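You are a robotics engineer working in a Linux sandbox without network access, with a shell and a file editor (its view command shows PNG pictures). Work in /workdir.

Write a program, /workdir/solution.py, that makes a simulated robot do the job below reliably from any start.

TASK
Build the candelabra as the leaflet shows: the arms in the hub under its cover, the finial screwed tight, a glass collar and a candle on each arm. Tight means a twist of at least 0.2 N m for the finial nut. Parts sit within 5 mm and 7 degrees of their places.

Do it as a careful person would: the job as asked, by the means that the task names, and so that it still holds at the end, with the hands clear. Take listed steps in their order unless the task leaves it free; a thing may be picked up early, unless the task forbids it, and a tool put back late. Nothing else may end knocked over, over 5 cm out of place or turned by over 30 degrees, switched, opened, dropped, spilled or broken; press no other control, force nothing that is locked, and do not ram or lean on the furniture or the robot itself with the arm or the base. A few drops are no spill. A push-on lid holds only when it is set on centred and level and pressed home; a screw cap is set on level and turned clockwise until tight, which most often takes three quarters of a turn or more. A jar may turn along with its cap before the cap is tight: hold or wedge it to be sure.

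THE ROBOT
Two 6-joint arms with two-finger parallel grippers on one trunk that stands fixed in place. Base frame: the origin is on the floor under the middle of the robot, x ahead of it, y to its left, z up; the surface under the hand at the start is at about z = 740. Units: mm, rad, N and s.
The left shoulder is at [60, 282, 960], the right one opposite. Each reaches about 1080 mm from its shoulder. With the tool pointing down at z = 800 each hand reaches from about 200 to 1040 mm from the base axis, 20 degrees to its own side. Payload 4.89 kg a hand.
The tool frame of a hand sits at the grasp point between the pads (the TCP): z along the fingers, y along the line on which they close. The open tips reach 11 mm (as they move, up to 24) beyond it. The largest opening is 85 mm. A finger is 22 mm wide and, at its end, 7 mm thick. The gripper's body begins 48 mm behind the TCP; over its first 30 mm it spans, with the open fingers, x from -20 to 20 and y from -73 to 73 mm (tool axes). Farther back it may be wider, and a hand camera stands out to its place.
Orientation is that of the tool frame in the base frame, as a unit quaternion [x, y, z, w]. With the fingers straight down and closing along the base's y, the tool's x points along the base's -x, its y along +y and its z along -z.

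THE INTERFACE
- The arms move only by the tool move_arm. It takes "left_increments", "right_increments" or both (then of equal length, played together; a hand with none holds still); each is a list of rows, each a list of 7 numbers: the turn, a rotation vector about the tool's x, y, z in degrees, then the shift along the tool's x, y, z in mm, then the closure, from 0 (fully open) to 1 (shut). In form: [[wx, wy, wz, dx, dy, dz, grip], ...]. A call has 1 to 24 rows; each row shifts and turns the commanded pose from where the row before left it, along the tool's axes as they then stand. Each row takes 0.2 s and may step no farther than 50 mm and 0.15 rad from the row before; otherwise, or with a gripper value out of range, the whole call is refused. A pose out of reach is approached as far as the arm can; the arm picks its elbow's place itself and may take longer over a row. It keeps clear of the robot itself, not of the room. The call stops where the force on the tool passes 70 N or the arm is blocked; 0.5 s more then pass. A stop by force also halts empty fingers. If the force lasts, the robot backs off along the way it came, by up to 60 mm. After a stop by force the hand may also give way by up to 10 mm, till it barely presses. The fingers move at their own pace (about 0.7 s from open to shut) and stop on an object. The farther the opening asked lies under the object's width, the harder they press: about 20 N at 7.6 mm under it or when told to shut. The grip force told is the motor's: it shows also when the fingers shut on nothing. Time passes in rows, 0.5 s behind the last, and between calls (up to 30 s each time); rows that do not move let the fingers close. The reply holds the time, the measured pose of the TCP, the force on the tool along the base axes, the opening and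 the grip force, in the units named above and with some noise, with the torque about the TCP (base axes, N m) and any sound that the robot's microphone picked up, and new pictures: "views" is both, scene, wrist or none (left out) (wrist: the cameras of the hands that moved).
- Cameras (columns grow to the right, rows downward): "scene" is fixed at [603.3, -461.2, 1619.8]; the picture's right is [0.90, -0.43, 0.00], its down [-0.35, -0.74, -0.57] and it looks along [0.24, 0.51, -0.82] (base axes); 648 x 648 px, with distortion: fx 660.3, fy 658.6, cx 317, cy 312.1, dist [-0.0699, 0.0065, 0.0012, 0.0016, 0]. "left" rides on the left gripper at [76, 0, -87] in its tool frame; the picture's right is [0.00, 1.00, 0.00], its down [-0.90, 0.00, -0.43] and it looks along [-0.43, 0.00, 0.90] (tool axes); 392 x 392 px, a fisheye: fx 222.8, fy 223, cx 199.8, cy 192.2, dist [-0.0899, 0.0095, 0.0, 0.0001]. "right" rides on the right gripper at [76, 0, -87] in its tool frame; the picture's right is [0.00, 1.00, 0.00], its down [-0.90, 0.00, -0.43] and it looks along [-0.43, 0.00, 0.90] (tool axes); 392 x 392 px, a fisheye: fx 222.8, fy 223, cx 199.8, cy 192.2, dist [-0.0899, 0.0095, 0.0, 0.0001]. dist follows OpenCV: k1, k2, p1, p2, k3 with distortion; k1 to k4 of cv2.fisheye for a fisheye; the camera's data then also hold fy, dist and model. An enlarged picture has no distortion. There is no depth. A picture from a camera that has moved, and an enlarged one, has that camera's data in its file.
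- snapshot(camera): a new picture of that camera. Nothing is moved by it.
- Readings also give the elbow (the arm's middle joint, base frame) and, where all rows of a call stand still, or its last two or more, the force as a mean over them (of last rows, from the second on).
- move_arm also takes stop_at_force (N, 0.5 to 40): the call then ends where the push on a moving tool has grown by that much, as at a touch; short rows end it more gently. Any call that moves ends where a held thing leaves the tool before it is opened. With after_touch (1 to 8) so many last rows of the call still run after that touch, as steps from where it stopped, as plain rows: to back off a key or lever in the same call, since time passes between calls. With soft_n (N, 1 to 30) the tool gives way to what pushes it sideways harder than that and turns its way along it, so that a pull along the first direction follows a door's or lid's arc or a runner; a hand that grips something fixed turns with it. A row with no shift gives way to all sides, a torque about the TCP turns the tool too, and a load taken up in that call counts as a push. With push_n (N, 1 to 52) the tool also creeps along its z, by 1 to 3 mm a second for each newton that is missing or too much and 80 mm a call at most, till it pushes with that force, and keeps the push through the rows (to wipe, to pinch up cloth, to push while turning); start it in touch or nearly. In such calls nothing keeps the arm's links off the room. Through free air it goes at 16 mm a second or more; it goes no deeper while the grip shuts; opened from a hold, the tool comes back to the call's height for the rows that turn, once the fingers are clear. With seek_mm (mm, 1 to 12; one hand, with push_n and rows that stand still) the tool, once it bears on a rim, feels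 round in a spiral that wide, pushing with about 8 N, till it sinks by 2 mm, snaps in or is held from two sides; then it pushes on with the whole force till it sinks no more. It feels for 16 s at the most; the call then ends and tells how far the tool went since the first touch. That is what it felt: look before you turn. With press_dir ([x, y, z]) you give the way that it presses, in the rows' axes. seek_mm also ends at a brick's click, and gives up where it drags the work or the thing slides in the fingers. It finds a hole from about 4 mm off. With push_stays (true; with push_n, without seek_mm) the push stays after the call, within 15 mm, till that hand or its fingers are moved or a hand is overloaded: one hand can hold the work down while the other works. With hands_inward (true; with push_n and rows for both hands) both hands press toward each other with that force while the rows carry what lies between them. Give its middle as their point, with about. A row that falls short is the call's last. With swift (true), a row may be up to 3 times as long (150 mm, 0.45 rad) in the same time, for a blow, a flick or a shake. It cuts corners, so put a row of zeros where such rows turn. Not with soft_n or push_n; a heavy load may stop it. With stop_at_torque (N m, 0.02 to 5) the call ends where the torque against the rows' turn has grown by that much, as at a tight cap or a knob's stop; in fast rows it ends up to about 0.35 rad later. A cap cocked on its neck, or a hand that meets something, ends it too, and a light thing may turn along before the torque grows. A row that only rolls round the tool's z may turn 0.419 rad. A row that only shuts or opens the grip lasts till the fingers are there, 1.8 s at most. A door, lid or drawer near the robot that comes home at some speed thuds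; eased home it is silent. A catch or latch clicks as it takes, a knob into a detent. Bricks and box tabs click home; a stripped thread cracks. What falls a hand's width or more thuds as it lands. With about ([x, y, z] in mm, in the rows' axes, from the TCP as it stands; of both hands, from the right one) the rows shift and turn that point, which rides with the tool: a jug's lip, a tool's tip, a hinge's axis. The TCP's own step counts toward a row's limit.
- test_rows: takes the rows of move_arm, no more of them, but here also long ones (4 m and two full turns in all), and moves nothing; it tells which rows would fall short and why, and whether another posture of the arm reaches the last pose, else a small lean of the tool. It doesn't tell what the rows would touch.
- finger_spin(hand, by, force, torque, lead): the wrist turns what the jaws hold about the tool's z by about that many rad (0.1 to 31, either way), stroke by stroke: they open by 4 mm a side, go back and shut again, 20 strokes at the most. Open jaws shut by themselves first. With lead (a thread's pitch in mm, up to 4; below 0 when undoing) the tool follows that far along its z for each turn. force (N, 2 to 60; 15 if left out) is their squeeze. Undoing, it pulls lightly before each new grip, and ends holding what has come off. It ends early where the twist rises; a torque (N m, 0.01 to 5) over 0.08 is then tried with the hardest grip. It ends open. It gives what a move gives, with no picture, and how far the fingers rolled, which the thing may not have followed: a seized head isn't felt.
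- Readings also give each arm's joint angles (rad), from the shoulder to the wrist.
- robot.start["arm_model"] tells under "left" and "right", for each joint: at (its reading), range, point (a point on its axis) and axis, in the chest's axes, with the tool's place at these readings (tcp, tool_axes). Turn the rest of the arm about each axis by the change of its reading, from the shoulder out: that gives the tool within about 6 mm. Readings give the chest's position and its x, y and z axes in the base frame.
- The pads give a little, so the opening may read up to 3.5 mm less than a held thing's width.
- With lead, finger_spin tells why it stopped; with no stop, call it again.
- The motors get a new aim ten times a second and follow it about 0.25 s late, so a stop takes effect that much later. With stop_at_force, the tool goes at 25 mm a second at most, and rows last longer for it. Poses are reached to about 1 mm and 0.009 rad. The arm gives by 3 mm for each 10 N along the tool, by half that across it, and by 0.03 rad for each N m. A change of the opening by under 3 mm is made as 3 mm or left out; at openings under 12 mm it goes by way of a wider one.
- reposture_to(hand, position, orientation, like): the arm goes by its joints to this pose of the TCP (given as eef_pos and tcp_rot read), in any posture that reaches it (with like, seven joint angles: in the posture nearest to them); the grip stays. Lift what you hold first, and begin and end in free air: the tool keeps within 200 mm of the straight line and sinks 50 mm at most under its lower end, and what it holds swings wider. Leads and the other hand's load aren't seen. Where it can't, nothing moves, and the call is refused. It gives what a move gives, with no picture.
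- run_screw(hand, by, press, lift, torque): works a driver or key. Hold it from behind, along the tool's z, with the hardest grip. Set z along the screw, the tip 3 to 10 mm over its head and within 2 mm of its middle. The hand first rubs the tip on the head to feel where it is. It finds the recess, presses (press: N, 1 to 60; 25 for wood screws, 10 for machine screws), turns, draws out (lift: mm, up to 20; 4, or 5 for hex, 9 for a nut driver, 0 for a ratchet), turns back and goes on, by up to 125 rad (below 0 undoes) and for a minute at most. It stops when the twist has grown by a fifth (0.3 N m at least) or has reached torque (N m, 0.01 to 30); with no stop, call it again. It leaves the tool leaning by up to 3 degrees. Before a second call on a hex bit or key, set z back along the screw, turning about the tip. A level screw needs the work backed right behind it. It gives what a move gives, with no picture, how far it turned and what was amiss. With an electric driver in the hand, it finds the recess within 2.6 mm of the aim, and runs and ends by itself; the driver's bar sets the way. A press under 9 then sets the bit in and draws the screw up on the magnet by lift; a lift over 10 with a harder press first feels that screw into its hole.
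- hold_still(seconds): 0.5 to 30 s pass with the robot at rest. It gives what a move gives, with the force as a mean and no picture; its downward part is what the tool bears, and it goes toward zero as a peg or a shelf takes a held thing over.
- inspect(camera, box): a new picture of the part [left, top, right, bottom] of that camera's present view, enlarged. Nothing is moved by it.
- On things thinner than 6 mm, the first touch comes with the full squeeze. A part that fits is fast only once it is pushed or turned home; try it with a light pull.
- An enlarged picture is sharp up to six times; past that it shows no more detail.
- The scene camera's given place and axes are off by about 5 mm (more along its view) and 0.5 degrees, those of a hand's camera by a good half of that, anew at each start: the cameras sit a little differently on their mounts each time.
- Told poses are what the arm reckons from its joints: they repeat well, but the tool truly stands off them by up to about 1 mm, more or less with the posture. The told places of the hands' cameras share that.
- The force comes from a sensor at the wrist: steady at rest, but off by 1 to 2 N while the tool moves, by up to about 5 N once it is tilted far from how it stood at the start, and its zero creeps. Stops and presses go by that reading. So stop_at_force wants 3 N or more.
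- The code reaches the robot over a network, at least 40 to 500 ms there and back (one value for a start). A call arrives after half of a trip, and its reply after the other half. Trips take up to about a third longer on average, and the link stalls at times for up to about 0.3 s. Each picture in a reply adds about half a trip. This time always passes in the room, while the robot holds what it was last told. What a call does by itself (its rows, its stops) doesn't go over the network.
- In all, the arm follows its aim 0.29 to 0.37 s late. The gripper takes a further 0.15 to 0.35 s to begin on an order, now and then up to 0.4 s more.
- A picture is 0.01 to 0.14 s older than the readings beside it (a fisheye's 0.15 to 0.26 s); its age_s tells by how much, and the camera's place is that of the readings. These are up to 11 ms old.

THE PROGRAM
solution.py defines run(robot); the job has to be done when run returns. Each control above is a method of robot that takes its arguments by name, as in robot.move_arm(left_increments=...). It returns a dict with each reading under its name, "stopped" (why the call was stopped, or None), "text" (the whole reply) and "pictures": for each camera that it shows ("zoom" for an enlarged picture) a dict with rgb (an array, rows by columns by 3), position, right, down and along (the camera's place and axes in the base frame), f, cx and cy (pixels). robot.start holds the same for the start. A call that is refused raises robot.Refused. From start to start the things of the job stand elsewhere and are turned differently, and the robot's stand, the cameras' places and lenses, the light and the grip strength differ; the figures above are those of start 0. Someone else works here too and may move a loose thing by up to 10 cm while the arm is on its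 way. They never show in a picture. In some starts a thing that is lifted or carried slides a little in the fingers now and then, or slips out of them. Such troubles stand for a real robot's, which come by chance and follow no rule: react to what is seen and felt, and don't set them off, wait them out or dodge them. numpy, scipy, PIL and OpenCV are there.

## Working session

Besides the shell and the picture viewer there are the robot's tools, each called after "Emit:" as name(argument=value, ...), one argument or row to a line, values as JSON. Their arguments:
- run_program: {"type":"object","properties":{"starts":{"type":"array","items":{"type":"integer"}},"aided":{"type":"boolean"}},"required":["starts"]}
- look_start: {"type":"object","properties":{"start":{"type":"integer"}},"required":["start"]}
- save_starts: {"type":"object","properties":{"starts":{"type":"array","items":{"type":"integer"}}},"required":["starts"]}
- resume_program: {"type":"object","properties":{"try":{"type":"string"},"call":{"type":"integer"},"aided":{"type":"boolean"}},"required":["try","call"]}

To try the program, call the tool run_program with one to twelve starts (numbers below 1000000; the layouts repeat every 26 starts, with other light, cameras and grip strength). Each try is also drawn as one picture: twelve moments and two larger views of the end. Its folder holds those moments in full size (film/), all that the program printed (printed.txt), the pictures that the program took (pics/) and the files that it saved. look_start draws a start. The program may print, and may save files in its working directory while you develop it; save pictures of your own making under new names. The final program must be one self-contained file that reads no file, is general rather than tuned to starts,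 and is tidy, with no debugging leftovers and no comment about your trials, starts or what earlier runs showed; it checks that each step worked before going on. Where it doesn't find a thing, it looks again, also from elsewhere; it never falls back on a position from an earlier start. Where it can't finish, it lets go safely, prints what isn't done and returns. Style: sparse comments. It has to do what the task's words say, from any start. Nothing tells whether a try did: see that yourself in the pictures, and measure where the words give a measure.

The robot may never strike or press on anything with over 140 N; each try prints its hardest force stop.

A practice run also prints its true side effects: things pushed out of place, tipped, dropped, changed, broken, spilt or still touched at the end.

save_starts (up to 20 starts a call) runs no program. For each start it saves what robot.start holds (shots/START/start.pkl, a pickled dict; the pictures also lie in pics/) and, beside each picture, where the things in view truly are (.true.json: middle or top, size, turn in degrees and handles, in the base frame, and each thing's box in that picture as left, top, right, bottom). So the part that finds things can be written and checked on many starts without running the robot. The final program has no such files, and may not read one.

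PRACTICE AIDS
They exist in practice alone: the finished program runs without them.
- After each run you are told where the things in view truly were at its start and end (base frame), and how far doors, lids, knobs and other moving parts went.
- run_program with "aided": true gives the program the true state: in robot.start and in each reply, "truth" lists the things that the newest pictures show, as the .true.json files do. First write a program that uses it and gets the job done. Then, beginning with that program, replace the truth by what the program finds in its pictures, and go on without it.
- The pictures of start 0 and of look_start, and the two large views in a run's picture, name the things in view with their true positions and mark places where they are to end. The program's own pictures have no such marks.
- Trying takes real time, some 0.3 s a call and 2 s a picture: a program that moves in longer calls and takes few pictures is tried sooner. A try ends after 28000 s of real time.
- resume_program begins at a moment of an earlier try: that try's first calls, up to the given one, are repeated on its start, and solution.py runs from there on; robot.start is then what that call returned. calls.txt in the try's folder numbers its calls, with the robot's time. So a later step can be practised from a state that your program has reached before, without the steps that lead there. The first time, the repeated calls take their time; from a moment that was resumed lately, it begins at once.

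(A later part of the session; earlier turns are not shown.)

```bash
cd /workdir && cat dev/d_vision.py dev/e_search.py
```

```text
# ---------------------------------------------------------------- pictures

def edge_tensor(image):
    smooth = cv2.GaussianBlur(image, (0, 0), 0.7)
    gx, gy = cv2.Scharr(smooth, -1, 1, 0, scale=1 / 32), cv2.Scharr(smooth, -1, 0, 1, scale=1 / 32)
    return cv2.GaussianBlur(np.stack([(gx * gx - gy * gy).mean(-1), (2 * gx * gy).mean(-1)], -1), (0, 0), 0.6)


def edge_strength(slope, faint):
    return slope ** 2 / (slope ** 2 + faint ** 2) * (1 + np.minimum(slope, 0.15) / 0.15) / 2


class View:
    """A pinhole picture with its edge maps. `screens` are the shapes, with their poses, that may hide things in it."""

    def __init__(self, picture, camera, screens=()):
        self.camera, self.screens = camera, list(screens)
        self.f, self.centre = picture['f'], np.array([picture['cx'], picture['cy']])
        self.rgb = picture['rgb']
        self.size = np.array(self.rgb.shape[1::-1])
        image = np.log(self.rgb.astype(np.float32) + 25)
        grey = image.mean(-1, keepdims=True)
        image = self.image = grey + 1.6 * (image - grey)
        self.levels, self.kept = [], np.ones(self.size[::-1], np.float32)
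        for _ in range(4):
            self.levels.append(edge_tensor(image))
            image = cv2.pyrDown(image)
        self.faint = 0.012 + 2 * np.sqrt(np.percentile(norm(self.levels[0]), 20))

    def changed(self, **changes):
        view = copy.copy(self)
        view.__dict__.pop('relief', None)
        view.__dict__.update(changes)
        return view

    def behind(self, things):
        return self.changed(screens=self.screens + [(thing.shape, thing.T) for thing in things])

    def rubbed(self, dots):
        mask = np.ones_like(self.kept)
        for P, radius in dots:
            uv, depth = self.project(P)
            inside = ((uv > -10) & (uv < self.size + 10)).all(-1)
            for at, size in zip(np.round(uv[inside]).astype(int).tolist(), radius * self.f / depth[inside]):
                cv2.circle(mask, at, round(size), 0, -1)
        if mask.all():
            return self
        levels = [tensor * mask[::2 ** k, ::2 ** k, None] for k, tensor in enumerate(self.levels)]
        return self.changed(kept=self.kept * mask, levels=levels)

    def relief(self):
        return Relief(self)

    @property
    def eye(self):
        return self.camera[:3, 3]

    def project(self, P):
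        q = (P - self.eye) @ self.camera[:3, :3]
        depth = np.maximum(q[..., 2], 1.0)
        return self.centre + self.f * q[..., :2] / depth[..., None], depth

    def rays(self, uv):
        uv = (np.asarray(uv, float) - self.centre) / self.f
        return np.concatenate([uv, np.ones(uv.shape[:-1] + (1,))], -1) @ self.camera[:3, :3].T

    def at_height(self, uv, z):
        rays = self.rays(uv)
        return self.eye + rays * (z - self.eye[2]) / rays[..., 2:]

    def shows(self, P, border=3):
        uv, _ = self.project(P)
        inside = ((uv > border) & (uv < self.size - 1 - border)).all(-1)
        for shape, T in self.screens:
            if inside.any():
                back = inv(T)
                inside[inside] = ~shape.covers(apply(back, self.eye), apply(back, P[inside]))
        return inside

    def edges(self, shape, T, spacing=None):
        P, N, weight, outline = shape.edges(apply(inv(T), self.eye), spacing)
        P, N = apply(T, P), N @ T[:3, :3].T
        seen = self.shows(P)
        return P[seen], N[seen], weight[seen], outline[seen], weight.sum()

    def search(self, P, N, width):
        """Offsets in mm along N of the picture's edges near the points, with their strengths."""
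        uv, depth = self.project(P)
        normal = N @ self.camera[:3, :3]
        stretch = norm(normal[:, :2])
        normal = normal[:, :2] / stretch[:, None]
        pixel = depth / self.f * stretch
        span = 2.5 * width / np.median(pixel)
        tier = int(np.clip(np.ceil(np.log2(span / 9)), 0, len(self.levels) - 1))
        count = int(max(span / 2 ** tier, 5)) + 1
        steps = np.arange(-count, count + 1)
        at = (uv[:, None] / 2 ** tier + steps[:, None] * normal[:, None]).astype(np.float32)
        tensor = cv2.remap(self.levels[tier], at, None, cv2.INTER_LINEAR)
        energy = norm(tensor) + 1e-12
        wanted = np.stack([normal[:, 0] ** 2 - normal[:, 1] ** 2, 2 * normal[:, 0] * normal[:, 1]], -1)
        agree = np.maximum(np.sum(tensor * wanted[:, None], -1) / energy, 0)[:, 1:-1]
        g = np.sqrt(energy)
        before, here, after = g[:, :-2], g[:, 1:-1], g[:, 2:]
        peak = (here >= before) & (here > after)
        shift = np.clip((before - after) / (2 * np.minimum(before - 2 * here + after, -1e-9)), -0.5, 0.5)
        strength = peak * agree ** 3 * edge_strength(here, self.faint)
        return (steps[1:-1] + shift) * (pixel * 2 ** tier)[:, None], strength, pixel


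def match(view, P, N, width):
    offset, strength, pixel = view.search(P, N, width)
    width = np.maximum(width, 0.8 * pixel)[:, None]
    pull = strength * np.exp(-0.5 * (offset / width) ** 2)
    best = pull.max(1)
    share = pull ** 3 + 1e-12
    return np.sum(share * offset, 1) / share.sum(1), best, pixel


def tie_point(local, normal, through, sigma):
    return np.r_[local, 1.0], np.r_[normal, -np.dot(normal, through)], sigma


def tie_axis(local, normal, degrees):
    return np.r_[local, 0.0], np.r_[normal, 0.0], np.radians(degrees)


def standing(degrees=0.1):
    return [tie_axis(EZ, EX, degrees), tie_axis(EZ, EY, degrees), tie_point(np.zeros(3), EZ, TABLE * EZ, 0.7)]


def leash(shape, T, millimetres, degrees, axes=np.eye(3)):
    """Ties that keep the pose near T, along and about the columns of `axes`."""
    a, shifts, turns = axes.T, np.broadcast_to(millimetres, 3), np.broadcast_to(degrees, 3)
    return [tie_point(shape.middle, a[k], apply(T, shape.middle), shifts[k]) for k in range(3)] + \
        [tie_axis(a[k - 2] @ T[:3, :3], a[k - 1], turns[k]) for k in range(3)]


def fit(shape, T, views, widths=(3, 2, 1.3, 0.8, 0.5, 0.35), ties=(), spacing=None, rounds=2):
    """Aligns the shape's edges with the views. Each tie holds a point or direction of it to a plane."""
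    for width in widths:
        seen = [(view, view.edges(shape, T, spacing)) for view in views]
        start = T
        for _ in range(rounds):
            middle = apply(T, shape.middle)
            H, b = np.diag([1 / 0.15 ** 2] * 3 + [1 / 5.0 ** 2] * 3), np.zeros(6)
            D = T @ inv(start)
            for view, (P, N, weight, _, _) in seen:
                if len(P) < 5:
                    continue
                P, N = apply(D, P), N @ D[:3, :3].T
                offset, trust, pixel = match(view, P, N, width)
                J = np.c_[np.cross(P - middle, N), N]
                w = weight * trust / (0.15 + 0.25 * width ** 2 + 2 * pixel ** 2)
                H, b = H + (J.T * w) @ J, b + (J.T * w) @ offset
            for local, plane, sigma in ties:
                X = T @ local
                J = np.r_[np.cross(X[:3] - X[3] * middle, plane[:3]), X[3] * plane[:3]] / sigma
                H, b = H + np.outer(J, J), b - J * (plane @ X) / sigma
            step = np.linalg.solve(H, b)
            T = moved(turned(T, step[:3], middle), step[3:])
    return T


def support(shape, T, views, width=0.5):
    """How well the views bear the pose out in all zones of the shape, from 0 to 1."""
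    found, total, shown = np.zeros(3), np.zeros(3), 0.0
    for view in views:
        P, N, weight, _, whole = view.edges(shape, T)
        if len(P) >= 5:
            trust = match(view, P, N, width)[1]
            chance = (match(view, P + 5 * width * N, N, width)[1] + match(view, P - 5 * width * N, N, width)[1]) / 2
            u, v = np.round(view.project(P)[0]).astype(int).T
            zone = shape.zone(apply(inv(T), P))
            found += np.bincount(zone, weight * (trust - 0.5 * chance), 3)
            total += np.bincount(zone, weight * (0.35 + 0.65 * view.kept[v, u]), 3)
            shown += weight.sum() / whole
    if not shown:
        return 0.0
    share = np.sqrt(total) / np.sqrt(total).sum()
    return (np.prod((np.maximum(found / (total + 1), 0) + 0.03) ** share) - 0.03) * shown / (shown + 0.15)


# ---------------------------------------------------------------- finding things

CELL, LAYER, BINS, PLANE, PROBES = 3.0, 5.0, 8, 760.0, 20
BOARDS, GLASS = ('rack', 'tray'), ('bead', 'cover', 'collar')
STANDING = BOARDS + ('leaflet', 'foot')
STOCK = (['leaflet'], ['rack', 'tray'], ['foot'], ['collar'] * 3 + ['cover', 'bead'], ['hub'], ['candle'] * 3, ['arm'] * 3,
         ['finial'])
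ROOM = np.array([(480.0, -800.0), (1200.0, 950.0)])


class Relief:
    """A view's edges as they fall on a level plane, one map for each direction of edge."""

    def __init__(self, view):
        self.eye = view.eye
        rays = view.rays(lattice([0, view.size[0]], [0, view.size[1]]))
        corners = view.eye[:2] + rays[:, :2] * (PLANE - view.eye[2]) / np.minimum(rays[:, 2:], -0.02)
        self.low = np.clip(corners.min(0), ROOM[0], ROOM[1] - 30)
        self.count = np.maximum((np.minimum(corners.max(0), ROOM[1]) - self.low) / CELL, 10).astype(int)
        P = lattice(*[a + np.arange(2 * n) * CELL / 2 for a, n in zip(self.low, self.count)], [PLANE])
        P = P.reshape(*2 * self.count, 3)
        uv, depth = view.project(P)
        uv, blur = uv.astype(np.float32), 0.2 * CELL * view.f / np.median(depth)
        image = cv2.remap(cv2.GaussianBlur(view.image, (0, 0), blur), uv, None, cv2.INTER_LINEAR, borderMode=cv2.BORDER_REPLICATE)
        tensor = edge_tensor(image)
        energy = norm(tensor) + 1e-12
        seen = view.shows(P[::2, ::2].reshape(-1, 3)).reshape(self.count).astype(np.uint8)
        seen = cv2.erode(seen, np.ones((3, 3), np.uint8)).astype(np.float32)
        strength = edge_strength(np.sqrt(energy), view.faint + 0.01) * cv2.remap(view.kept, uv, None, cv2.INTER_LINEAR)
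        self.maps = np.zeros((BINS + 1, *self.count + 2), np.int16)
        for k, a in enumerate(np.arange(BINS) * 2 * np.pi / BINS):
            edge = strength * np.maximum(tensor @ np.float32([-np.cos(a), np.sin(a)]) / energy, 0) ** 2
            edge = cv2.GaussianBlur(cv2.dilate(edge, np.ones((3, 3), np.uint8)), (0, 0), 1.0)[::2, ::2] * seen
            self.maps[k, 1:-1, 1:-1] = 60 * (edge - 0.8 * cv2.GaussianBlur(edge, (0, 0), 4) * seen)
        self.maps[BINS, 1:-1, 1:-1] = 60 * cv2.GaussianBlur(seen, (0, 0), 4)

    def layer(self, xs, ys, z, which):
        scale = (self.eye[2] - PLANE) / max(self.eye[2] - z, 20)
        i, j = [np.clip(np.round((e + (v - e) * scale - low) / CELL).astype(int) + 1, 0, n + 1)
                for v, e, low, n in zip((xs, ys), self.eye, self.low, self.count)]
        return self.maps[which].take(i, -2).take(j, -1)


def sweep_tile(shape, reliefs, low, count, ground):
    heights = ground - ((shape.skin - shape.middle) @ shape.rests[:, 2].T).min(0)
    margin = int(shape.reach / CELL) + 2
    xs, ys = [a + np.arange(-margin, n + margin + 1) * CELL for a, n in zip(low, count)]
    total = np.zeros((len(heights), 3, count[0] * len(ys)), np.int16)
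    cover = np.zeros(count)
    for relief in reliefs:
        seen = relief.layer(xs[margin:-margin - 1], ys[margin:-margin - 1], PLANE, BINS) / 60
        if seen.mean() < 0.1:
            continue
        cover += seen
        sight = unit(relief.eye - [*(low + count * CELL / 2), PLANE])
        P, N = np.einsum('tij,tkpj->ktpi', shape.rests, [shape.glimpse(d) for d in sight @ shape.rests])
        tiers, tier = np.unique(np.round((P[..., 2] + heights[:, None]) / LAYER), return_inverse=True)
        volume = np.array([relief.layer(xs, ys, z, slice(BINS)) for z in tiers * LAYER])
        i, j = np.moveaxis(np.round(P[..., :2] / CELL).astype(int) + margin, -1, 0)
        turn = np.round(heading(N) * BINS / 180).astype(int) % BINS
        first = np.ravel_multi_index((tier.reshape(i.shape), turn, i, j), volume.shape)
        windows = np.lib.stride_tricks.sliding_window_view(volume.ravel(), total.shape[2])
        for row, index in zip(total, first):
            row += windows[index.reshape(3, -1)].sum(1, dtype=np.int16)
    total = total.reshape(len(heights), 3, count[0], -1)[..., :count[1]] / np.float32(60 * PROBES * (cover + 0.7))
    total = np.prod(np.maximum(total, 0) + 0.02, 1) * np.float32(shape.likelihood(shape.rests) ** 3)[:, None, None]
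    score, best = np.cbrt(total.max(0)) - 0.02, total.argmax(0)
    found = []
    for i, j in np.argwhere((score == ndimage.maximum_filter(score, 5)) & (score > 0.03)):
        R = shape.rests[best[i, j]]
        found.append((score[i, j], pose(R, [xs[i + margin], ys[j + margin], heights[best[i, j]]] - R @ shape.middle)))
    return found


def sweep(shape, views, low, high, ground=TABLE + 5):
    """Rough poses of the shape at rest with its middle between the corners, the likeliest first."""
    reliefs = [view.relief for view in views]
    low, span = np.asarray(low, float), np.subtract(high, low)
    tiles = np.ceil(span / 150)
    count = np.ceil(span / tiles / CELL).astype(int)
    found = [hit for tile in lattice(*map(np.arange, tiles))
             for hit in sweep_tile(shape, reliefs, low + tile * count * CELL, count, ground)]
    return sorted(found, key=lambda hit: -hit[0])


class Thing:
    def __init__(self, shape, T):
        self.shape, self.name, self.T = shape, shape.name, T
        self.score, self.lost, self.seat = 0.0, False, None

    @property
    def middle(self):
        return apply(self.T, self.shape.middle)

    @property
    def skin(self):
        return apply(self.T, self.shape.skin)

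    def distance(self, P):
        return self.shape.distance(apply(inv(self.T), P))

    def near(self, others, gap=0.0):
        return [o for o in others if o is not self and norm(o.middle - self.middle) < o.shape.reach + self.shape.reach + gap]

    def intrudes(self, others, depth):
        for other in self.near(others):
            gaps = other.distance(self.skin)
            if gaps.min() < -depth or (other.name not in BOARDS and np.mean(gaps < 2) > 0.2):
                return True
        return False


class Group:
    """Things that are fitted as one shape, in the frame of the base."""

    def __init__(self, things):
        self.things, self.middle = things, np.mean([thing.middle for thing in things], 0)

    def edges(self, eye, spacing):
        found = []
        for thing in self.things:
            P, N, weight, outline = thing.shape.edges(apply(inv(thing.T), eye), spacing)
            P, N, seen = apply(thing.T, P), N @ thing.T[:3, :3].T, np.ones(len(P), bool)
            for other in thing.near(self.things, 200):
                seen &= ~other.shape.covers(apply(inv(other.T), eye), apply(inv(other.T), P))
            found.append((P[seen], N[seen], weight[seen], outline[seen]))
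        return [np.concatenate(column) for column in zip(*found)]

    def zone(self, P):
        return np.zeros(len(P), int)


def colours(views, P):
    """The logarithm of the colour at the points in each view, NaN where it doesn't show them."""
    found = np.full((len(views), len(P), 3), np.nan)
    for row, view in zip(found, views):
        seen = view.shows(P)
        u, v = np.round(view.project(P[seen])[0]).astype(int).T
        row[seen] = np.log(view.rgb[v, u] + 10.0)
    return found


def table_corners(views):
    xs, ys = np.arange(520, 960, 3.0), np.arange(*ROOM[:, 1], 3.0)
    c = np.ma.masked_invalid(colours(views, lattice(xs, ys, [TABLE]))).mean(0).filled(0).reshape(len(xs), len(ys), 3)
    red, warmth = c[..., 0], c[..., 0] - c[..., 2]
    inner = np.ix_(xs > 640, np.abs(ys - 100) < 400)
    wood = (warmth > np.percentile(warmth[inner], 75) - 0.3) & (red > np.median(red[inner]) - 0.4)
    runs, _ = ndimage.label(ndimage.binary_closing(wood.mean(0) > 0.2, np.ones(9)))
    across = runs == np.bincount(runs)[1:].argmax() + 1
    return np.array([(xs[wood[:, across].mean(1) > 0.25][0], ys[across][0]), (1040, ys[across][-1])])


def without(views, things, table=None, fixtures=False):
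    """Copies of the views with the edges of known things rubbed out."""
    rubbed = []
    for view in views:
        dots = []
        for thing in things:
            rim, skin = view.edges(thing.shape, thing.T)[0], thing.skin
            if thing.name in BOARDS:
                plate = np.abs(apply(inv(thing.T), rim)).max(1) > 118
                rim, skin = (rim, skin[skin[:, 2] > BOARD + 3]) if fixtures else (rim[plate], skin[:0])
            dots += [(rim, 3.0), (skin, 1.5 * thing.shape.step)]
        if table is not None:
            (x0, y0), (x1, y1) = table
            dots.append((resample([(x1, y0, TABLE), (x0, y0, TABLE), (x0, y1, TABLE), (x1, y1, TABLE)], 3.0), 5.0))
        rubbed.append(view.rubbed(dots))
    return rubbed


def facing(thing, views):
    return [v for v in views if v.shows(thing.skin[::7]).mean() > (0.3 if thing.shape.reach < 100 else 0.1)]


def glassy(thing, views):
    c = colours(views, thing.skin).reshape(-1, 3)
    c = c[np.isfinite(c[:, 0])]
    return np.mean((c[:, 2] > c[:, 1] + 0.1) & (c[:, 0] > c[:, 1] + 0.3)) if len(c) else 0.0


def rate(thing, views, width=0.7):
    thing.score = support(thing.shape, thing.T, facing(thing, views), width) * thing.shape.likelihood(thing.T)
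    return thing.score


def candidates(shape, views, known, low, high, seeds=(), tries=10, barred=()):
    """Things of that shape that the views may show at rest among the known ones."""
    found = []
    for T in [*seeds, *(T for _, T in sweep(shape, views, low, high))]:
        thing = Thing(shape, T)
        if any(other.shape is shape and norm(other.middle - thing.middle) < 25 for other in barred):
            continue
        near = facing(thing, views)
        if not near or all(Thing(shape, moved(T, dz * EZ)).intrudes(known, 7) for dz in (0, 7)):
            continue
        if (glassy(thing, near) < 0.06) if shape.name in GLASS else (glassy(thing, near) > 0.25):
            continue
        thing.T = fit(shape, T, near, (3, 2, 1.4, 1, 0.7), standing() if shape.name in STANDING else (), 2.5)
        if TABLE - 9 < thing.skin[:, 2].min() < TABLE + 35:
            found.append(thing)
        tries -= 1
        if tries <= 0:
            break
    return found


def bores(bead, views):
    """Poses of the bead, either way up, with its bore at the darkest spots that the views show on it."""
    R, shape, found = attitudes_all(4), bead.shape, []
    rings = np.array([radius * level(around(45)) + BEAD_HEIGHT / 2 * EZ for radius in (1.5, 3.2, 7.5)]).reshape(-1, 3)
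    for view in views:
        near = R[angle(R[:, :, 2], view.eye - bead.middle) < 62]
        red = colours([view], apply(pose(near, bead.middle), rings).reshape(-1, 3))[0, :, 0].reshape(-1, 3, 8)
        dark = np.nan_to_num(np.percentile(red[:, 2], 20, 1) - np.percentile(red[:, :2], 70, (1, 2)))
        for _ in range(2):
            best = near[dark.argmax()]
            found += [pose(flip, bead.middle - flip @ shape.middle) for flip in best @ rot(EX, [0, 180]) if dark.max() > 0.05]
            dark[angle(near[:, :, 2], best[:, 2]) < 20] = 0
    return [Thing(shape, T) for T in found]


def holders(name, known):
    places = {('tray', 'candle'): [(x, 85, 8) for x in (-75, 0, 75)], ('rack', 'arm'): [(-98, y, 37.5) for y in (-80, 0, 80)]}
    return [thing.T @ pose(p=p) for thing in known for p in places.get((thing.name, name), [])]
```

```bash
cd /workdir && cat dev/f_rig.py dev/g_look.py
```

```text
# ---------------------------------------------------------------- moving and looking

class Trouble(Exception):
    """Something went otherwise than planned; the step is taken up again from a new look."""


class Hand:
    def __init__(self, name, start):
        self.name, self.chain = name, Chain(name, start)
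        self.lens = {key: start['pictures'][name][key] for key in ('f', 'fy', 'cx', 'cy', 'dist')}
        self.mount, self.closure, self.load, self.grasp, self.other = MOUNT, 0.0, None, None, None
        self.home = pose(DOWN, (560, self.chain.side * 470, 1080))
        self.read(start)

    def read(self, reply):
        if self.name + '_eef_pos' in reply:
            get = lambda key: np.array(reply[f'{self.name}_{key}'], float)
            self.T = pose(Rotation.from_quat(get('tcp_rot')).as_matrix(), get('eef_pos'))
            self.opening, self.force, self.torque = float(get('opening')), get('wrist_force'), get('ft_torque')
            if self.load:
                self.load.T = self.T @ inv(self.grasp.tool)

    @property
    def joints(self):
        return self.chain.inverse(self.T)[0]

    def body(self, T=None, opening=None):
        T, opening = (self.T, self.opening) if T is None else (T, opening)
        balls = self.chain.balls(self.chain.inverse(T)[0])
        return [Thing(gripper(round(opening)), T)] + [Thing(Ball(), pose(p=p)) for p in balls]

    def strain(self, tools, margin=0.05):
        """How awkward the tool poses are: infinite out of reach."""
        slack = self.chain.inverse(tools)[1]
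        return np.where(slack < margin, np.inf, 3 * np.maximum(1 - slack, 0) ** 2 + (angle(tools[..., :3, 2], -EZ) / 40) ** 2)


def least_gaps(P, wanted, things):
    gaps = P[..., 2] - TABLE
    low, high = P.min((0, 1)), P.max((0, 1))
    for thing in things:
        middle, reach = thing.middle, thing.shape.reach + np.max(wanted) + 25
        if norm(np.clip(middle, low, high) - middle) < reach:
            near = np.sum((P - middle) ** 2, -1) < reach ** 2
            if near.any():
                gaps[near] = np.minimum(gaps[near], thing.distance(P[near]))
    return np.minimum((gaps - wanted).min(1), 25)


def room(hand, tools, opening, things):
    """The gap that the arm keeps to the table and the things at each of the tool poses."""
    claw, (q, slack) = gripper(round(opening)), hand.chain.inverse(tools)
    gaps = np.minimum(least_gaps(apply(tools, claw.skin), claw.room, things), least_gaps(hand.chain.balls(q), Ball.reach + 5, things))
    return np.where(slack < 0, -99, gaps)


def back(T, distance):
    return moved(T, -np.asarray(distance, float)[..., None] * T[..., :3, 2])


def above(T, distance):
    return moved(T, np.asarray(distance, float)[..., None] * EZ)


class Rig:
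    """The two hands among the things on the table."""

    def __init__(self, robot):
        self.robot, self.things = robot, []
        self.hands = left, right = [Hand(name, robot.start) for name in HANDS]
        left.other, right.other = right, left

    def call(self, control, **arguments):
        try:
            reply = getattr(self.robot, control)(**arguments)
        except self.robot.Refused as refusal:
            raise Trouble(f'{control} was refused: {refusal}')
        self.trace(control, arguments, reply)  #D
        for hand in self.hands:
            hand.read(reply)
            if hand.load and hand.opening < max(hand.grasp.width - 9, 3):
                thing, hand.load, thing.lost = hand.load, None, True
                raise Trouble(f'the {thing.name} slipped out of the fingers')
        return reply

    def rest(self, seconds=0.5):
        self.call('hold_still', seconds=seconds)

    def follow(self, hand, path, **options):
        """Takes the tool through the poses, and tells why it stopped if it did."""
        for first in range(0, len(path), 24):
            poses = np.concatenate([hand.T[None], path[first:first + 24]])
            poses = np.concatenate([poses[:1], line(*poses[:2], 48, 0.145), poses[2:]])
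            steps = inv(poses[:-1]) @ poses[1:]
            turns = np.degrees(Rotation.from_matrix(steps[:, :3, :3]).as_rotvec())
            rows = np.c_[turns, steps[:, :3, 3], np.full(len(steps), hand.closure)].tolist()
            for part in (rows[:-24], rows[-24:]):
                stopped = part and self.call('move_arm', **{hand.name + '_increments': part}, **options)['stopped']
                if stopped:
                    return stopped
        return None

    def glide(self, hand, T, step=25.0):
        self.go(hand, line(hand.T, T, step, 0.1))

    def go(self, hand, path):
        stopped = self.follow(hand, path)
        if stopped or norm(hand.T[:3, 3] - path[-1, :3, 3]) > 8:
            self.rest(1.0)
            if stopped or norm(hand.T[:3, 3] - path[-1, :3, 3]) > 8:
                raise Trouble(f'the {hand.name} arm did not get there: {stopped}')

    def feel(self, hand, T, force, step):
        """Goes straight toward the pose, and tells whether something stopped it."""
        return bool(self.follow(hand, line(hand.T, T, step, 0.05), stop_at_force=force))

    def grip(self, hand, opening):
        hand.closure = float(np.clip(1 - opening / 85, 0, 1))
        if abs(hand.opening - opening) > 2:
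            self.call('move_arm', **{hand.name + '_increments': [[0, 0, 0, 0, 0, 0, hand.closure]]})

    def obstacles(self, hand):
        return [thing for thing in self.things if thing is not hand.load and not thing.lost] + hand.other.body()

    def clearance(self, hand, tools, things):
        gaps = room(hand, tools, hand.opening, things)
        if hand.load:
            gaps = np.minimum(gaps, least_gaps(apply(tools @ inv(hand.grasp.tool), hand.load.shape.skin), 0, things))
        return gaps

    def route(self, hand, goal):
        """Tool poses to the goal, by the joints and over the lowest clear height."""
        things, chain = self.obstacles(hand), hand.chain
        wanted = min(15, self.clearance(hand, np.array([hand.T, goal]), things).min() - 1)
        low = min(hand.T[2, 3], goal[2, 3])
        straight = [(0, 0)] if low > 885 or norm(goal[:3, 3] - hand.T[:3, 3]) < 120 else []
        for height, inward in straight + [(z, r) for r in (0, 70, 160) for z in np.arange(max(low + 30, 890), 1180, 40)]:
            stops = [hand.T]
            for T in (hand.T, goal) if height else ():
                stops.append(moved(above(T, max(height - T[2, 3], 0)), inward * unit((chain.base - T[:3, 3]) * [1, 1, 0])))
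            q, slack = chain.inverse(np.array(stops + [goal]))
            if slack[1:].min() < 0:
                continue
            q = np.concatenate([np.linspace(a, b, 40) for a, b in zip(q, q[1:])])
            tools = chain.forward(q)[0]
            steps = inv(tools[:-1]) @ tools[1:]
            effort = np.maximum(norm(steps[:, :3, 3]) / 44, Rotation.from_matrix(steps[:, :3, :3]).magnitude() / 0.135)
            effort = np.r_[0, np.cumsum(effort + 1e-6)]

            def spread(pace):
                marks = np.linspace(0, effort[-1], int(np.ceil(effort[-1] / pace)) + 1)[1:]
                return chain.forward(np.stack([np.interp(marks, effort, c) for c in q.T], -1))[0]
            if self.clearance(hand, spread(0.3), things).min() >= max(wanted, -2):
                return spread(0.45 if hand.load and hand.load.name == 'foot' else 0.75 if hand.load else 1.0)
        return None

    def travel(self, hand, goal):
        if norm(goal[:3, 3] - hand.T[:3, 3]) < 1 and norm(turn_between(hand.T, goal)) < 0.01:
            return
        path = self.route(hand, goal)
        if path is None and not hand.other.load and goal is not hand.home:
            self.park(hand.other)
            path = self.route(hand, goal)
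        if path is None:
            raise Trouble(f'there is no clear way for the {hand.name} arm')
        self.go(hand, path)

    def park(self, hand):
        if norm(hand.T[:3, 3] - hand.home[:3, 3]) > 10:
            self.travel(hand, hand.home)

    def picture(self, hand, P, size):
        """An enlarged picture, about so many mm wide, of the point."""
        lens, q = hand.lens, apply(inv(hand.T @ hand.mount), P)
        off = np.radians(angle(q, EZ))
        off *= np.polyval([*lens['dist'][::-1], 1], off ** 2)
        centre = [lens['cx'], lens['cy']] + off * unit(q[:2]) * [lens['f'], lens['fy']]
        half = np.clip(lens['f'] * np.arctan(size / 2 / norm(q)), 33, 150)
        centre = np.clip(centre, half, 392 - half)
        reply = self.call('inspect', camera=hand.name, box=np.r_[centre - half, centre + half].tolist())
        view = View(reply['pictures']['zoom'], hand.T @ hand.mount).behind(hand.body()[:1] + hand.other.body())
        self.keep(view, hand)  #D
        return view

    def calibrate(self, hand):
        """Finds how the camera sits on the hand from the look of its own open pads."""
        pads = pad_shape(hand.opening)
        views = [self.picture(hand, apply(hand.T, (0, y, -8)), 60).changed(camera=MOUNT, screens=[]) for y in (45, -45)]
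        fits = [fit(pads, pose(p=shift * MOUNT[:3, 2]), views, (3, 2, 1.3, 0.8, 0.5, 0.35, 0.25, 0.25), rounds=3) for shift in (0, 6, -6)]
        hand.mount = inv(max(fits, key=lambda T: support(pads, T, views, 0.3))) @ MOUNT

    def viewpoint(self, hand, P, size, taken=(), hiding=(), distances=(215, 270), slants=(0, 20, 35, 50), avoid=()):
        """A tool pose whose camera sees the point well, from another side than the eyes already taken."""
        looks = lattice(around(20), slants, [-60, -30, 0, 30, 60, 90, -90, 180], distances)
        R = rot(EZ, looks[:, 0]) @ rot(EY, -looks[:, 1]) @ rot(EZ, looks[:, 2]) @ rot(EY, 8) @ DOWN
        sights = rot(EZ, looks[:, 0]) @ rot(EY, -looks[:, 1]) @ -EZ
        eyes = P - looks[:, 3:] * sights
        tools = pose(R, eyes - R @ hand.mount[:3, 3])
        cost = 0.4 * hand.strain(tools) + norm(hand.chain.inverse(tools)[0] - hand.joints) / 90 + looks[:, 3] / 150
        for eye in taken:
            cost += (np.maximum(65 - angle(eye - P, -sights), 0) / 17) ** 2
        if not len(taken):
            cost += ((looks[:, 1] - 25) / 20) ** 2
        things, best = self.obstacles(hand) + list(avoid), (np.inf, None)
        probes = P + 0.2 * size * np.r_[np.eye(3), -np.eye(3)[:2], [[0, 0, 0]]]
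        for k in np.argsort(cost)[:400]:
            if cost[k] >= best[0]:
                break
            hidden = np.any([t.shape.covers(apply(inv(t.T), eyes[k]), apply(inv(t.T), probes)) for t in hiding] + [probes[:, 0] < 0], 0)
            total = cost[k] + 8 * hidden.mean()
            if total < best[0] and self.clearance(hand, tools[k:k + 1], things)[0] >= 20:
                best = (total, tools[k])
        return best[1]

    def look_around(self, hand, P, size, count, taken=(), hiding=()):
        views = []
        for _ in range(count):
            tool = self.viewpoint(hand, P, size, [view.eye for view in [*taken, *views]], hiding,
                                  (215, 270) if size < 220 else (300, 360))
            if tool is None:
                break
            self.travel(hand, tool)
            self.rest()
            views.append(self.picture(hand, P, size))
        return views


# ---------------------------------------------------------------- keeping track of the parts

FINE = (2, 1.3, 0.8, 0.5, 0.35)
PLAIN = {'collar': 0.4, 'cover': 0.38, 'bead': 0.36, 'hub': 0.3, 'candle': 0.24, 'arm': 0.2, 'finial': 0.22}
SURE = {'foot': 0.2, 'collar': 0.35, 'cover': 0.25, 'bead': 0.33, 'hub': 0.25, 'candle': 0.18, 'arm': 0.18, 'finial': 0.18}


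class Scout(Rig):
    def __init__(self, robot):
        super().__init__(robot)
        self.kit, self.table, self.built = make_kit(), None, []

    def others(self, *excepted):
        return [thing for thing in self.things if not thing.lost and thing not in excepted]

    def free_hand(self, P):
        return min(self.hands, key=lambda hand: norm(P - hand.chain.base) + 1e4 * bool(hand.load))

    def survey(self, shift=0.0):
        views = []
        for hand, stations in zip(self.hands, ((620, 420, 220), (-460, -270, -90, 60))):
            self.grip(hand, 85)
            for y in stations:
                tool = pose(rot(EY, -14) @ DOWN, (770 - shift, y + shift, 1075))
                self.travel(hand, tool)
                self.rest()
                if hand.mount is MOUNT:
                    self.calibrate(hand)
                views += [self.picture(hand, (x, y + shift, BOARD), 375) for x in (690, 900)]
            self.park(hand)
        return views

    def take_stock(self):
        self.things, views = [], self.survey()
        self.table = table_corners(views)
        for names in STOCK:
            missing = self.find(names, views)
            for shift in (60, -35):
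                if missing:
                    missing = self.find(missing, self.survey(shift))
            if missing:
                raise Trouble(f'the {missing[0]} was not found')

    def find(self, names, views, around=None):
        """Adds things of these names that the views show, doubtful ones after a close look. Returns the names left."""
        low, high = self.table + [(-5, 20), (0, -20)]
        if names == ['leaflet']:
            low, high = (1030, -150), (1140, 400)
        elif around is not None:
            low, high = np.maximum(low, around[:2] - 150), np.minimum(high, around[:2] + 150)
        views = without(views, self.others(), self.table, names == ['finial'])
        names, pool, barred = list(names), [], []
        while names and len(barred) < 5:
            known = self.others()
            for name in dict.fromkeys(names):
                if name == 'arm' or name not in [thing.name for thing in pool]:
                    tries = 3 if name in STANDING else 10
                    pool += candidates(self.kit[name], views, known, low, high, holders(name, known), tries, barred)
            pool = [thing for thing in pool if not thing.intrudes(known, 6)]
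            if not pool:
                break
            best = max(pool, key=lambda thing: rate(thing, views))
            pool.remove(best)
            self.note('found', best.name, best.middle, best.score)  #D
            if best.score >= PLAIN.get(best.name, 0.12) or self.examine(best):
                self.things.append(best)
                names.remove(best.name)
                views = without(views, [best])
            else:
                barred.append(best)
            pool = [t for t in pool if t.name in names and t.score > 0.15 and norm(t.middle - best.middle) > 25]
        return names

    def sharpen(self, thing, views):
        """Fits the thing closely to the views, past the things that hide some of it."""
        views = [view.behind(thing.near(self.others(thing), 40)) for view in views]
        thing.T = fit(thing.shape, thing.T, views, FINE, standing() if thing.name == 'foot' else ())
        if angle(thing.T[:3, 2], EZ) < 3 and thing.name != 'arm':
            thing.T = fit(thing.shape, thing.T, views, FINE[2:], standing()[:2])
        return rate(thing, views, 0.45)

    def examine(self, thing, hand=None):
        """Looks closely at the place of a loose thing. Updates its pose, or tells that it is not there."""
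        P, shape, known = thing.middle, thing.shape, self.others(thing)
        hand, views = hand or self.free_hand(P), []
        self.grip(hand, 85)
        for count, enough in ((2, 1.3), (1, 0.9)):
            views += self.look_around(hand, P, 2 * shape.reach + 60, count, views, thing.near(known, 150))
            clean = without(views, [t for t in thing.near(known, 100) if t.name not in BOARDS])
            pool = candidates(shape, clean, known, P[:2] - 45, P[:2] + 45, [thing.T, *holders(thing.name, known)], 6)
            pool = [t for t in pool if norm(t.middle - P) < 70 and not t.intrudes(known, 6)]
            pool = sorted(pool, key=lambda t: -rate(t, clean))[:3]
            if pool and thing.name == 'bead':
                pool = bores(pool[0], [view.behind(thing.near(known, 40)) for view in views])
            best = max(pool, key=lambda t: self.sharpen_as(t, thing, views), default=None)
            self.note('examined', thing.name, [(t.middle, angle(t.T[:3, 2], EZ), t.score) for t in pool])  #D
            if best and best.score > enough * SURE[thing.name]:
                thing.T, thing.score = best.T, best.score
                self.compare(thing)  #D
                return True
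            if not best or best.score < 0.5 * SURE[thing.name]:
                break
        return False

    def examine_on(self, thing, place):
        """Looks whether the thing is at its place or on the way down to it, and updates its pose."""
        hand, shape, goal = self.free_hand(place.point), thing.shape, place.goals[0]
        thing.lost = True
        self.grip(hand, 85)
        views = self.look_around(hand, apply(goal, shape.middle), 2 * shape.reach + 70, 2, (), self.built)
        pool = [Thing(shape, above(goal, height)) for height in np.arange(0, min(place.depth, 40) + 4, 4)]
        best = max(pool, key=lambda trial: self.sharpen(trial, views))
        self.note('examined on', thing.name, best.T[:3, 3] - place.point, angle(best.T[:3, 2], EZ), best.score)  #D
        if best.score > SURE[thing.name]:
            thing.T, thing.lost = best.T, False
        return not thing.lost

    def sharpen_as(self, trial, thing, views):
        was, thing.lost = thing.lost, True
        score = self.sharpen(trial, views)
        thing.lost = was
        return score

    def recover(self, thing):
        """Finds a thing that is not where it was: nearby first, then anywhere on the table."""
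        self.things.remove(thing)
        P = np.r_[np.clip(thing.middle[:2], *self.table), BOARD]
        hand = self.free_hand(P)
        self.grip(hand, 85)
        self.park(hand.other)
        if self.find([thing.name], self.look_around(hand, P, 340, 3), P):
            if all(self.find([thing.name], self.survey(shift)) for shift in (0, 60)):
                thing.lost = True
                self.things.append(thing)
                raise Trouble(f'the {thing.name} was not found again')
        self.examine(self.things[-1])
        return self.things[-1]

    def aligned(self, view, anchors, screens):
        """The view with its camera shifted so that the anchors are where they are known to be, or None."""
        group, seen = Group(anchors), view.behind(screens)
        ray = unit(view.rays(view.size / 2))
        across = unit(np.cross(ray, view.camera[:3, 0]))
        ties = leash(group, pose(), (3, 3, 0.05), 0.01, np.c_[np.cross(across, ray), across, ray])
        D = fit(group, pose(), [seen], (3,) + FINE, ties)
        score = support(group, D, [seen], 0.45)
        self.note('aligned', [a.name for a in anchors], D[:3, 3], score)  #D
        return view.changed(camera=inv(D) @ view.camera) if score > 0.17 and norm(apply(D, group.middle) - group.middle) < 7 else None

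    def riders(self, seat):
        return [seat] + [rider for thing in self.built if thing.seat is seat for rider in self.riders(thing)]

    def track(self, anchors, views):
        """Updates the pose of the first anchor, and of all that it bears, or tells that it is not there."""
        group, seat = Group(anchors), anchors[0]
        turns = {'foot': 0.02, 'hub': (0.7, 0.7, 6), 'arm': (0.7, 0.7, 3)}[seat.name]
        ties = leash(group, pose(), (3, 3, 50), turns) + [tie_point(seat.T[:3, 3], EZ, seat.T[:3, 3], 0.3)]
        D = fit(group, pose(), views, (3,) + FINE, ties)
        score = support(group, D, views, 0.45)
        self.note('tracked', seat.name, apply(D, group.middle) - group.middle, np.degrees(turn_between(pose(), D)), score)  #D
        if score > 0.17:
            for thing in self.riders(seat):
                thing.T = D @ thing.T
        return score > 0.17

    def watch_load(self, hand, views=None, slack=(2, 0.3, 2)):
        """Updates how the part sits in the fingers."""
        thing, axes = hand.load, hand.T[:3, :3]
        if views is None:
            self.rest()
            views = [self.picture(hand, thing.middle, 2 * thing.shape.reach + 35)]
        views = [view.behind(thing.near(self.others(thing), 40)) for view in views]
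        pads, turns = apply(hand.T, (0, 0, 10)), (0.4, 5, 0.4) if hand.grasp.width < 15 else (1.5, 5, 1.5)

        def settle(start):
            T = fit(thing.shape, start, views, (3,) + FINE, leash(thing.shape, start, slack, turns, axes))
            return support(thing.shape, T, views, 0.45), T
        score, T = settle(thing.T)
        if score < 1.2 * SURE[thing.name]:
            slides = [moved(turned(thing.T, turn * axes[:, 1], pads), axes @ [x, 0, z])
                      for turn in (0, 0.2, -0.2, 0.45, -0.45) for x in (0, 6, -6) for z in (0, 6, 12, -6)]
            slides.sort(key=lambda S: -support(thing.shape, S, views, 2.0))
            score, T = max([(score, T)] + [settle(S) for S in slides[:4]], key=lambda found: found[0])
        self.note('load', thing.name, score, (apply(T, thing.shape.middle) - thing.middle) @ axes, np.degrees(turn_between(thing.T, T)) @ axes)  #D
        if score > 0.6 * SURE[thing.name]:
            thing.T, hand.grasp = T, hand.grasp._replace(tool=inv(T) @ hand.T)
        return score > 0.6 * SURE[thing.name]

    def locate_work(self, hand):
        """Finds the candelabra as far as it is built, where it was or nearby."""
        foot = self.built[0]
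        self.grip(hand, 85)
        for wide in (False, True):
            if wide:
                views = self.look_around(hand, foot.middle, 380, 3)
                P, loose = foot.middle[:2], self.others(*self.built)
                pool = candidates(foot.shape, without(views, loose, self.table), loose, P - 150, P + 150, tries=4)
                if not pool:
                    break
                shift = (max(pool, key=lambda t: rate(t, views)).middle - foot.middle) * [1, 1, 0]
                turns = [turned(pose(p=shift), np.radians(a) * EZ, foot.middle + shift) for a in around(4 if self.built[2:] else 360)]
                self.shift_work(max(turns, key=lambda D: support(Group(self.built[2:] or self.built), D, views, 2.0)))
            group = Group(self.built)
            views = self.look_around(hand, foot.middle + 25 * EZ, 200, 2)
            views = [view.behind(foot.near(self.others(*self.built), 60)) for view in views]
            ties = leash(group, pose(), (9, 9, 1), (0.02, 0.02, 5))
            D = fit(group, pose(), views, (4, 3) + FINE, ties)
            self.note('work', apply(D, foot.middle), np.degrees(turn_between(pose(), D)), support(group, D, views, 0.45))  #D
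            if support(group, D, views, 0.45) > 0.2:
                return self.shift_work(D)
        raise Trouble('the candelabra was not found')

    def shift_work(self, D):
        for thing in self.built:
            thing.T = D @ thing.T
```

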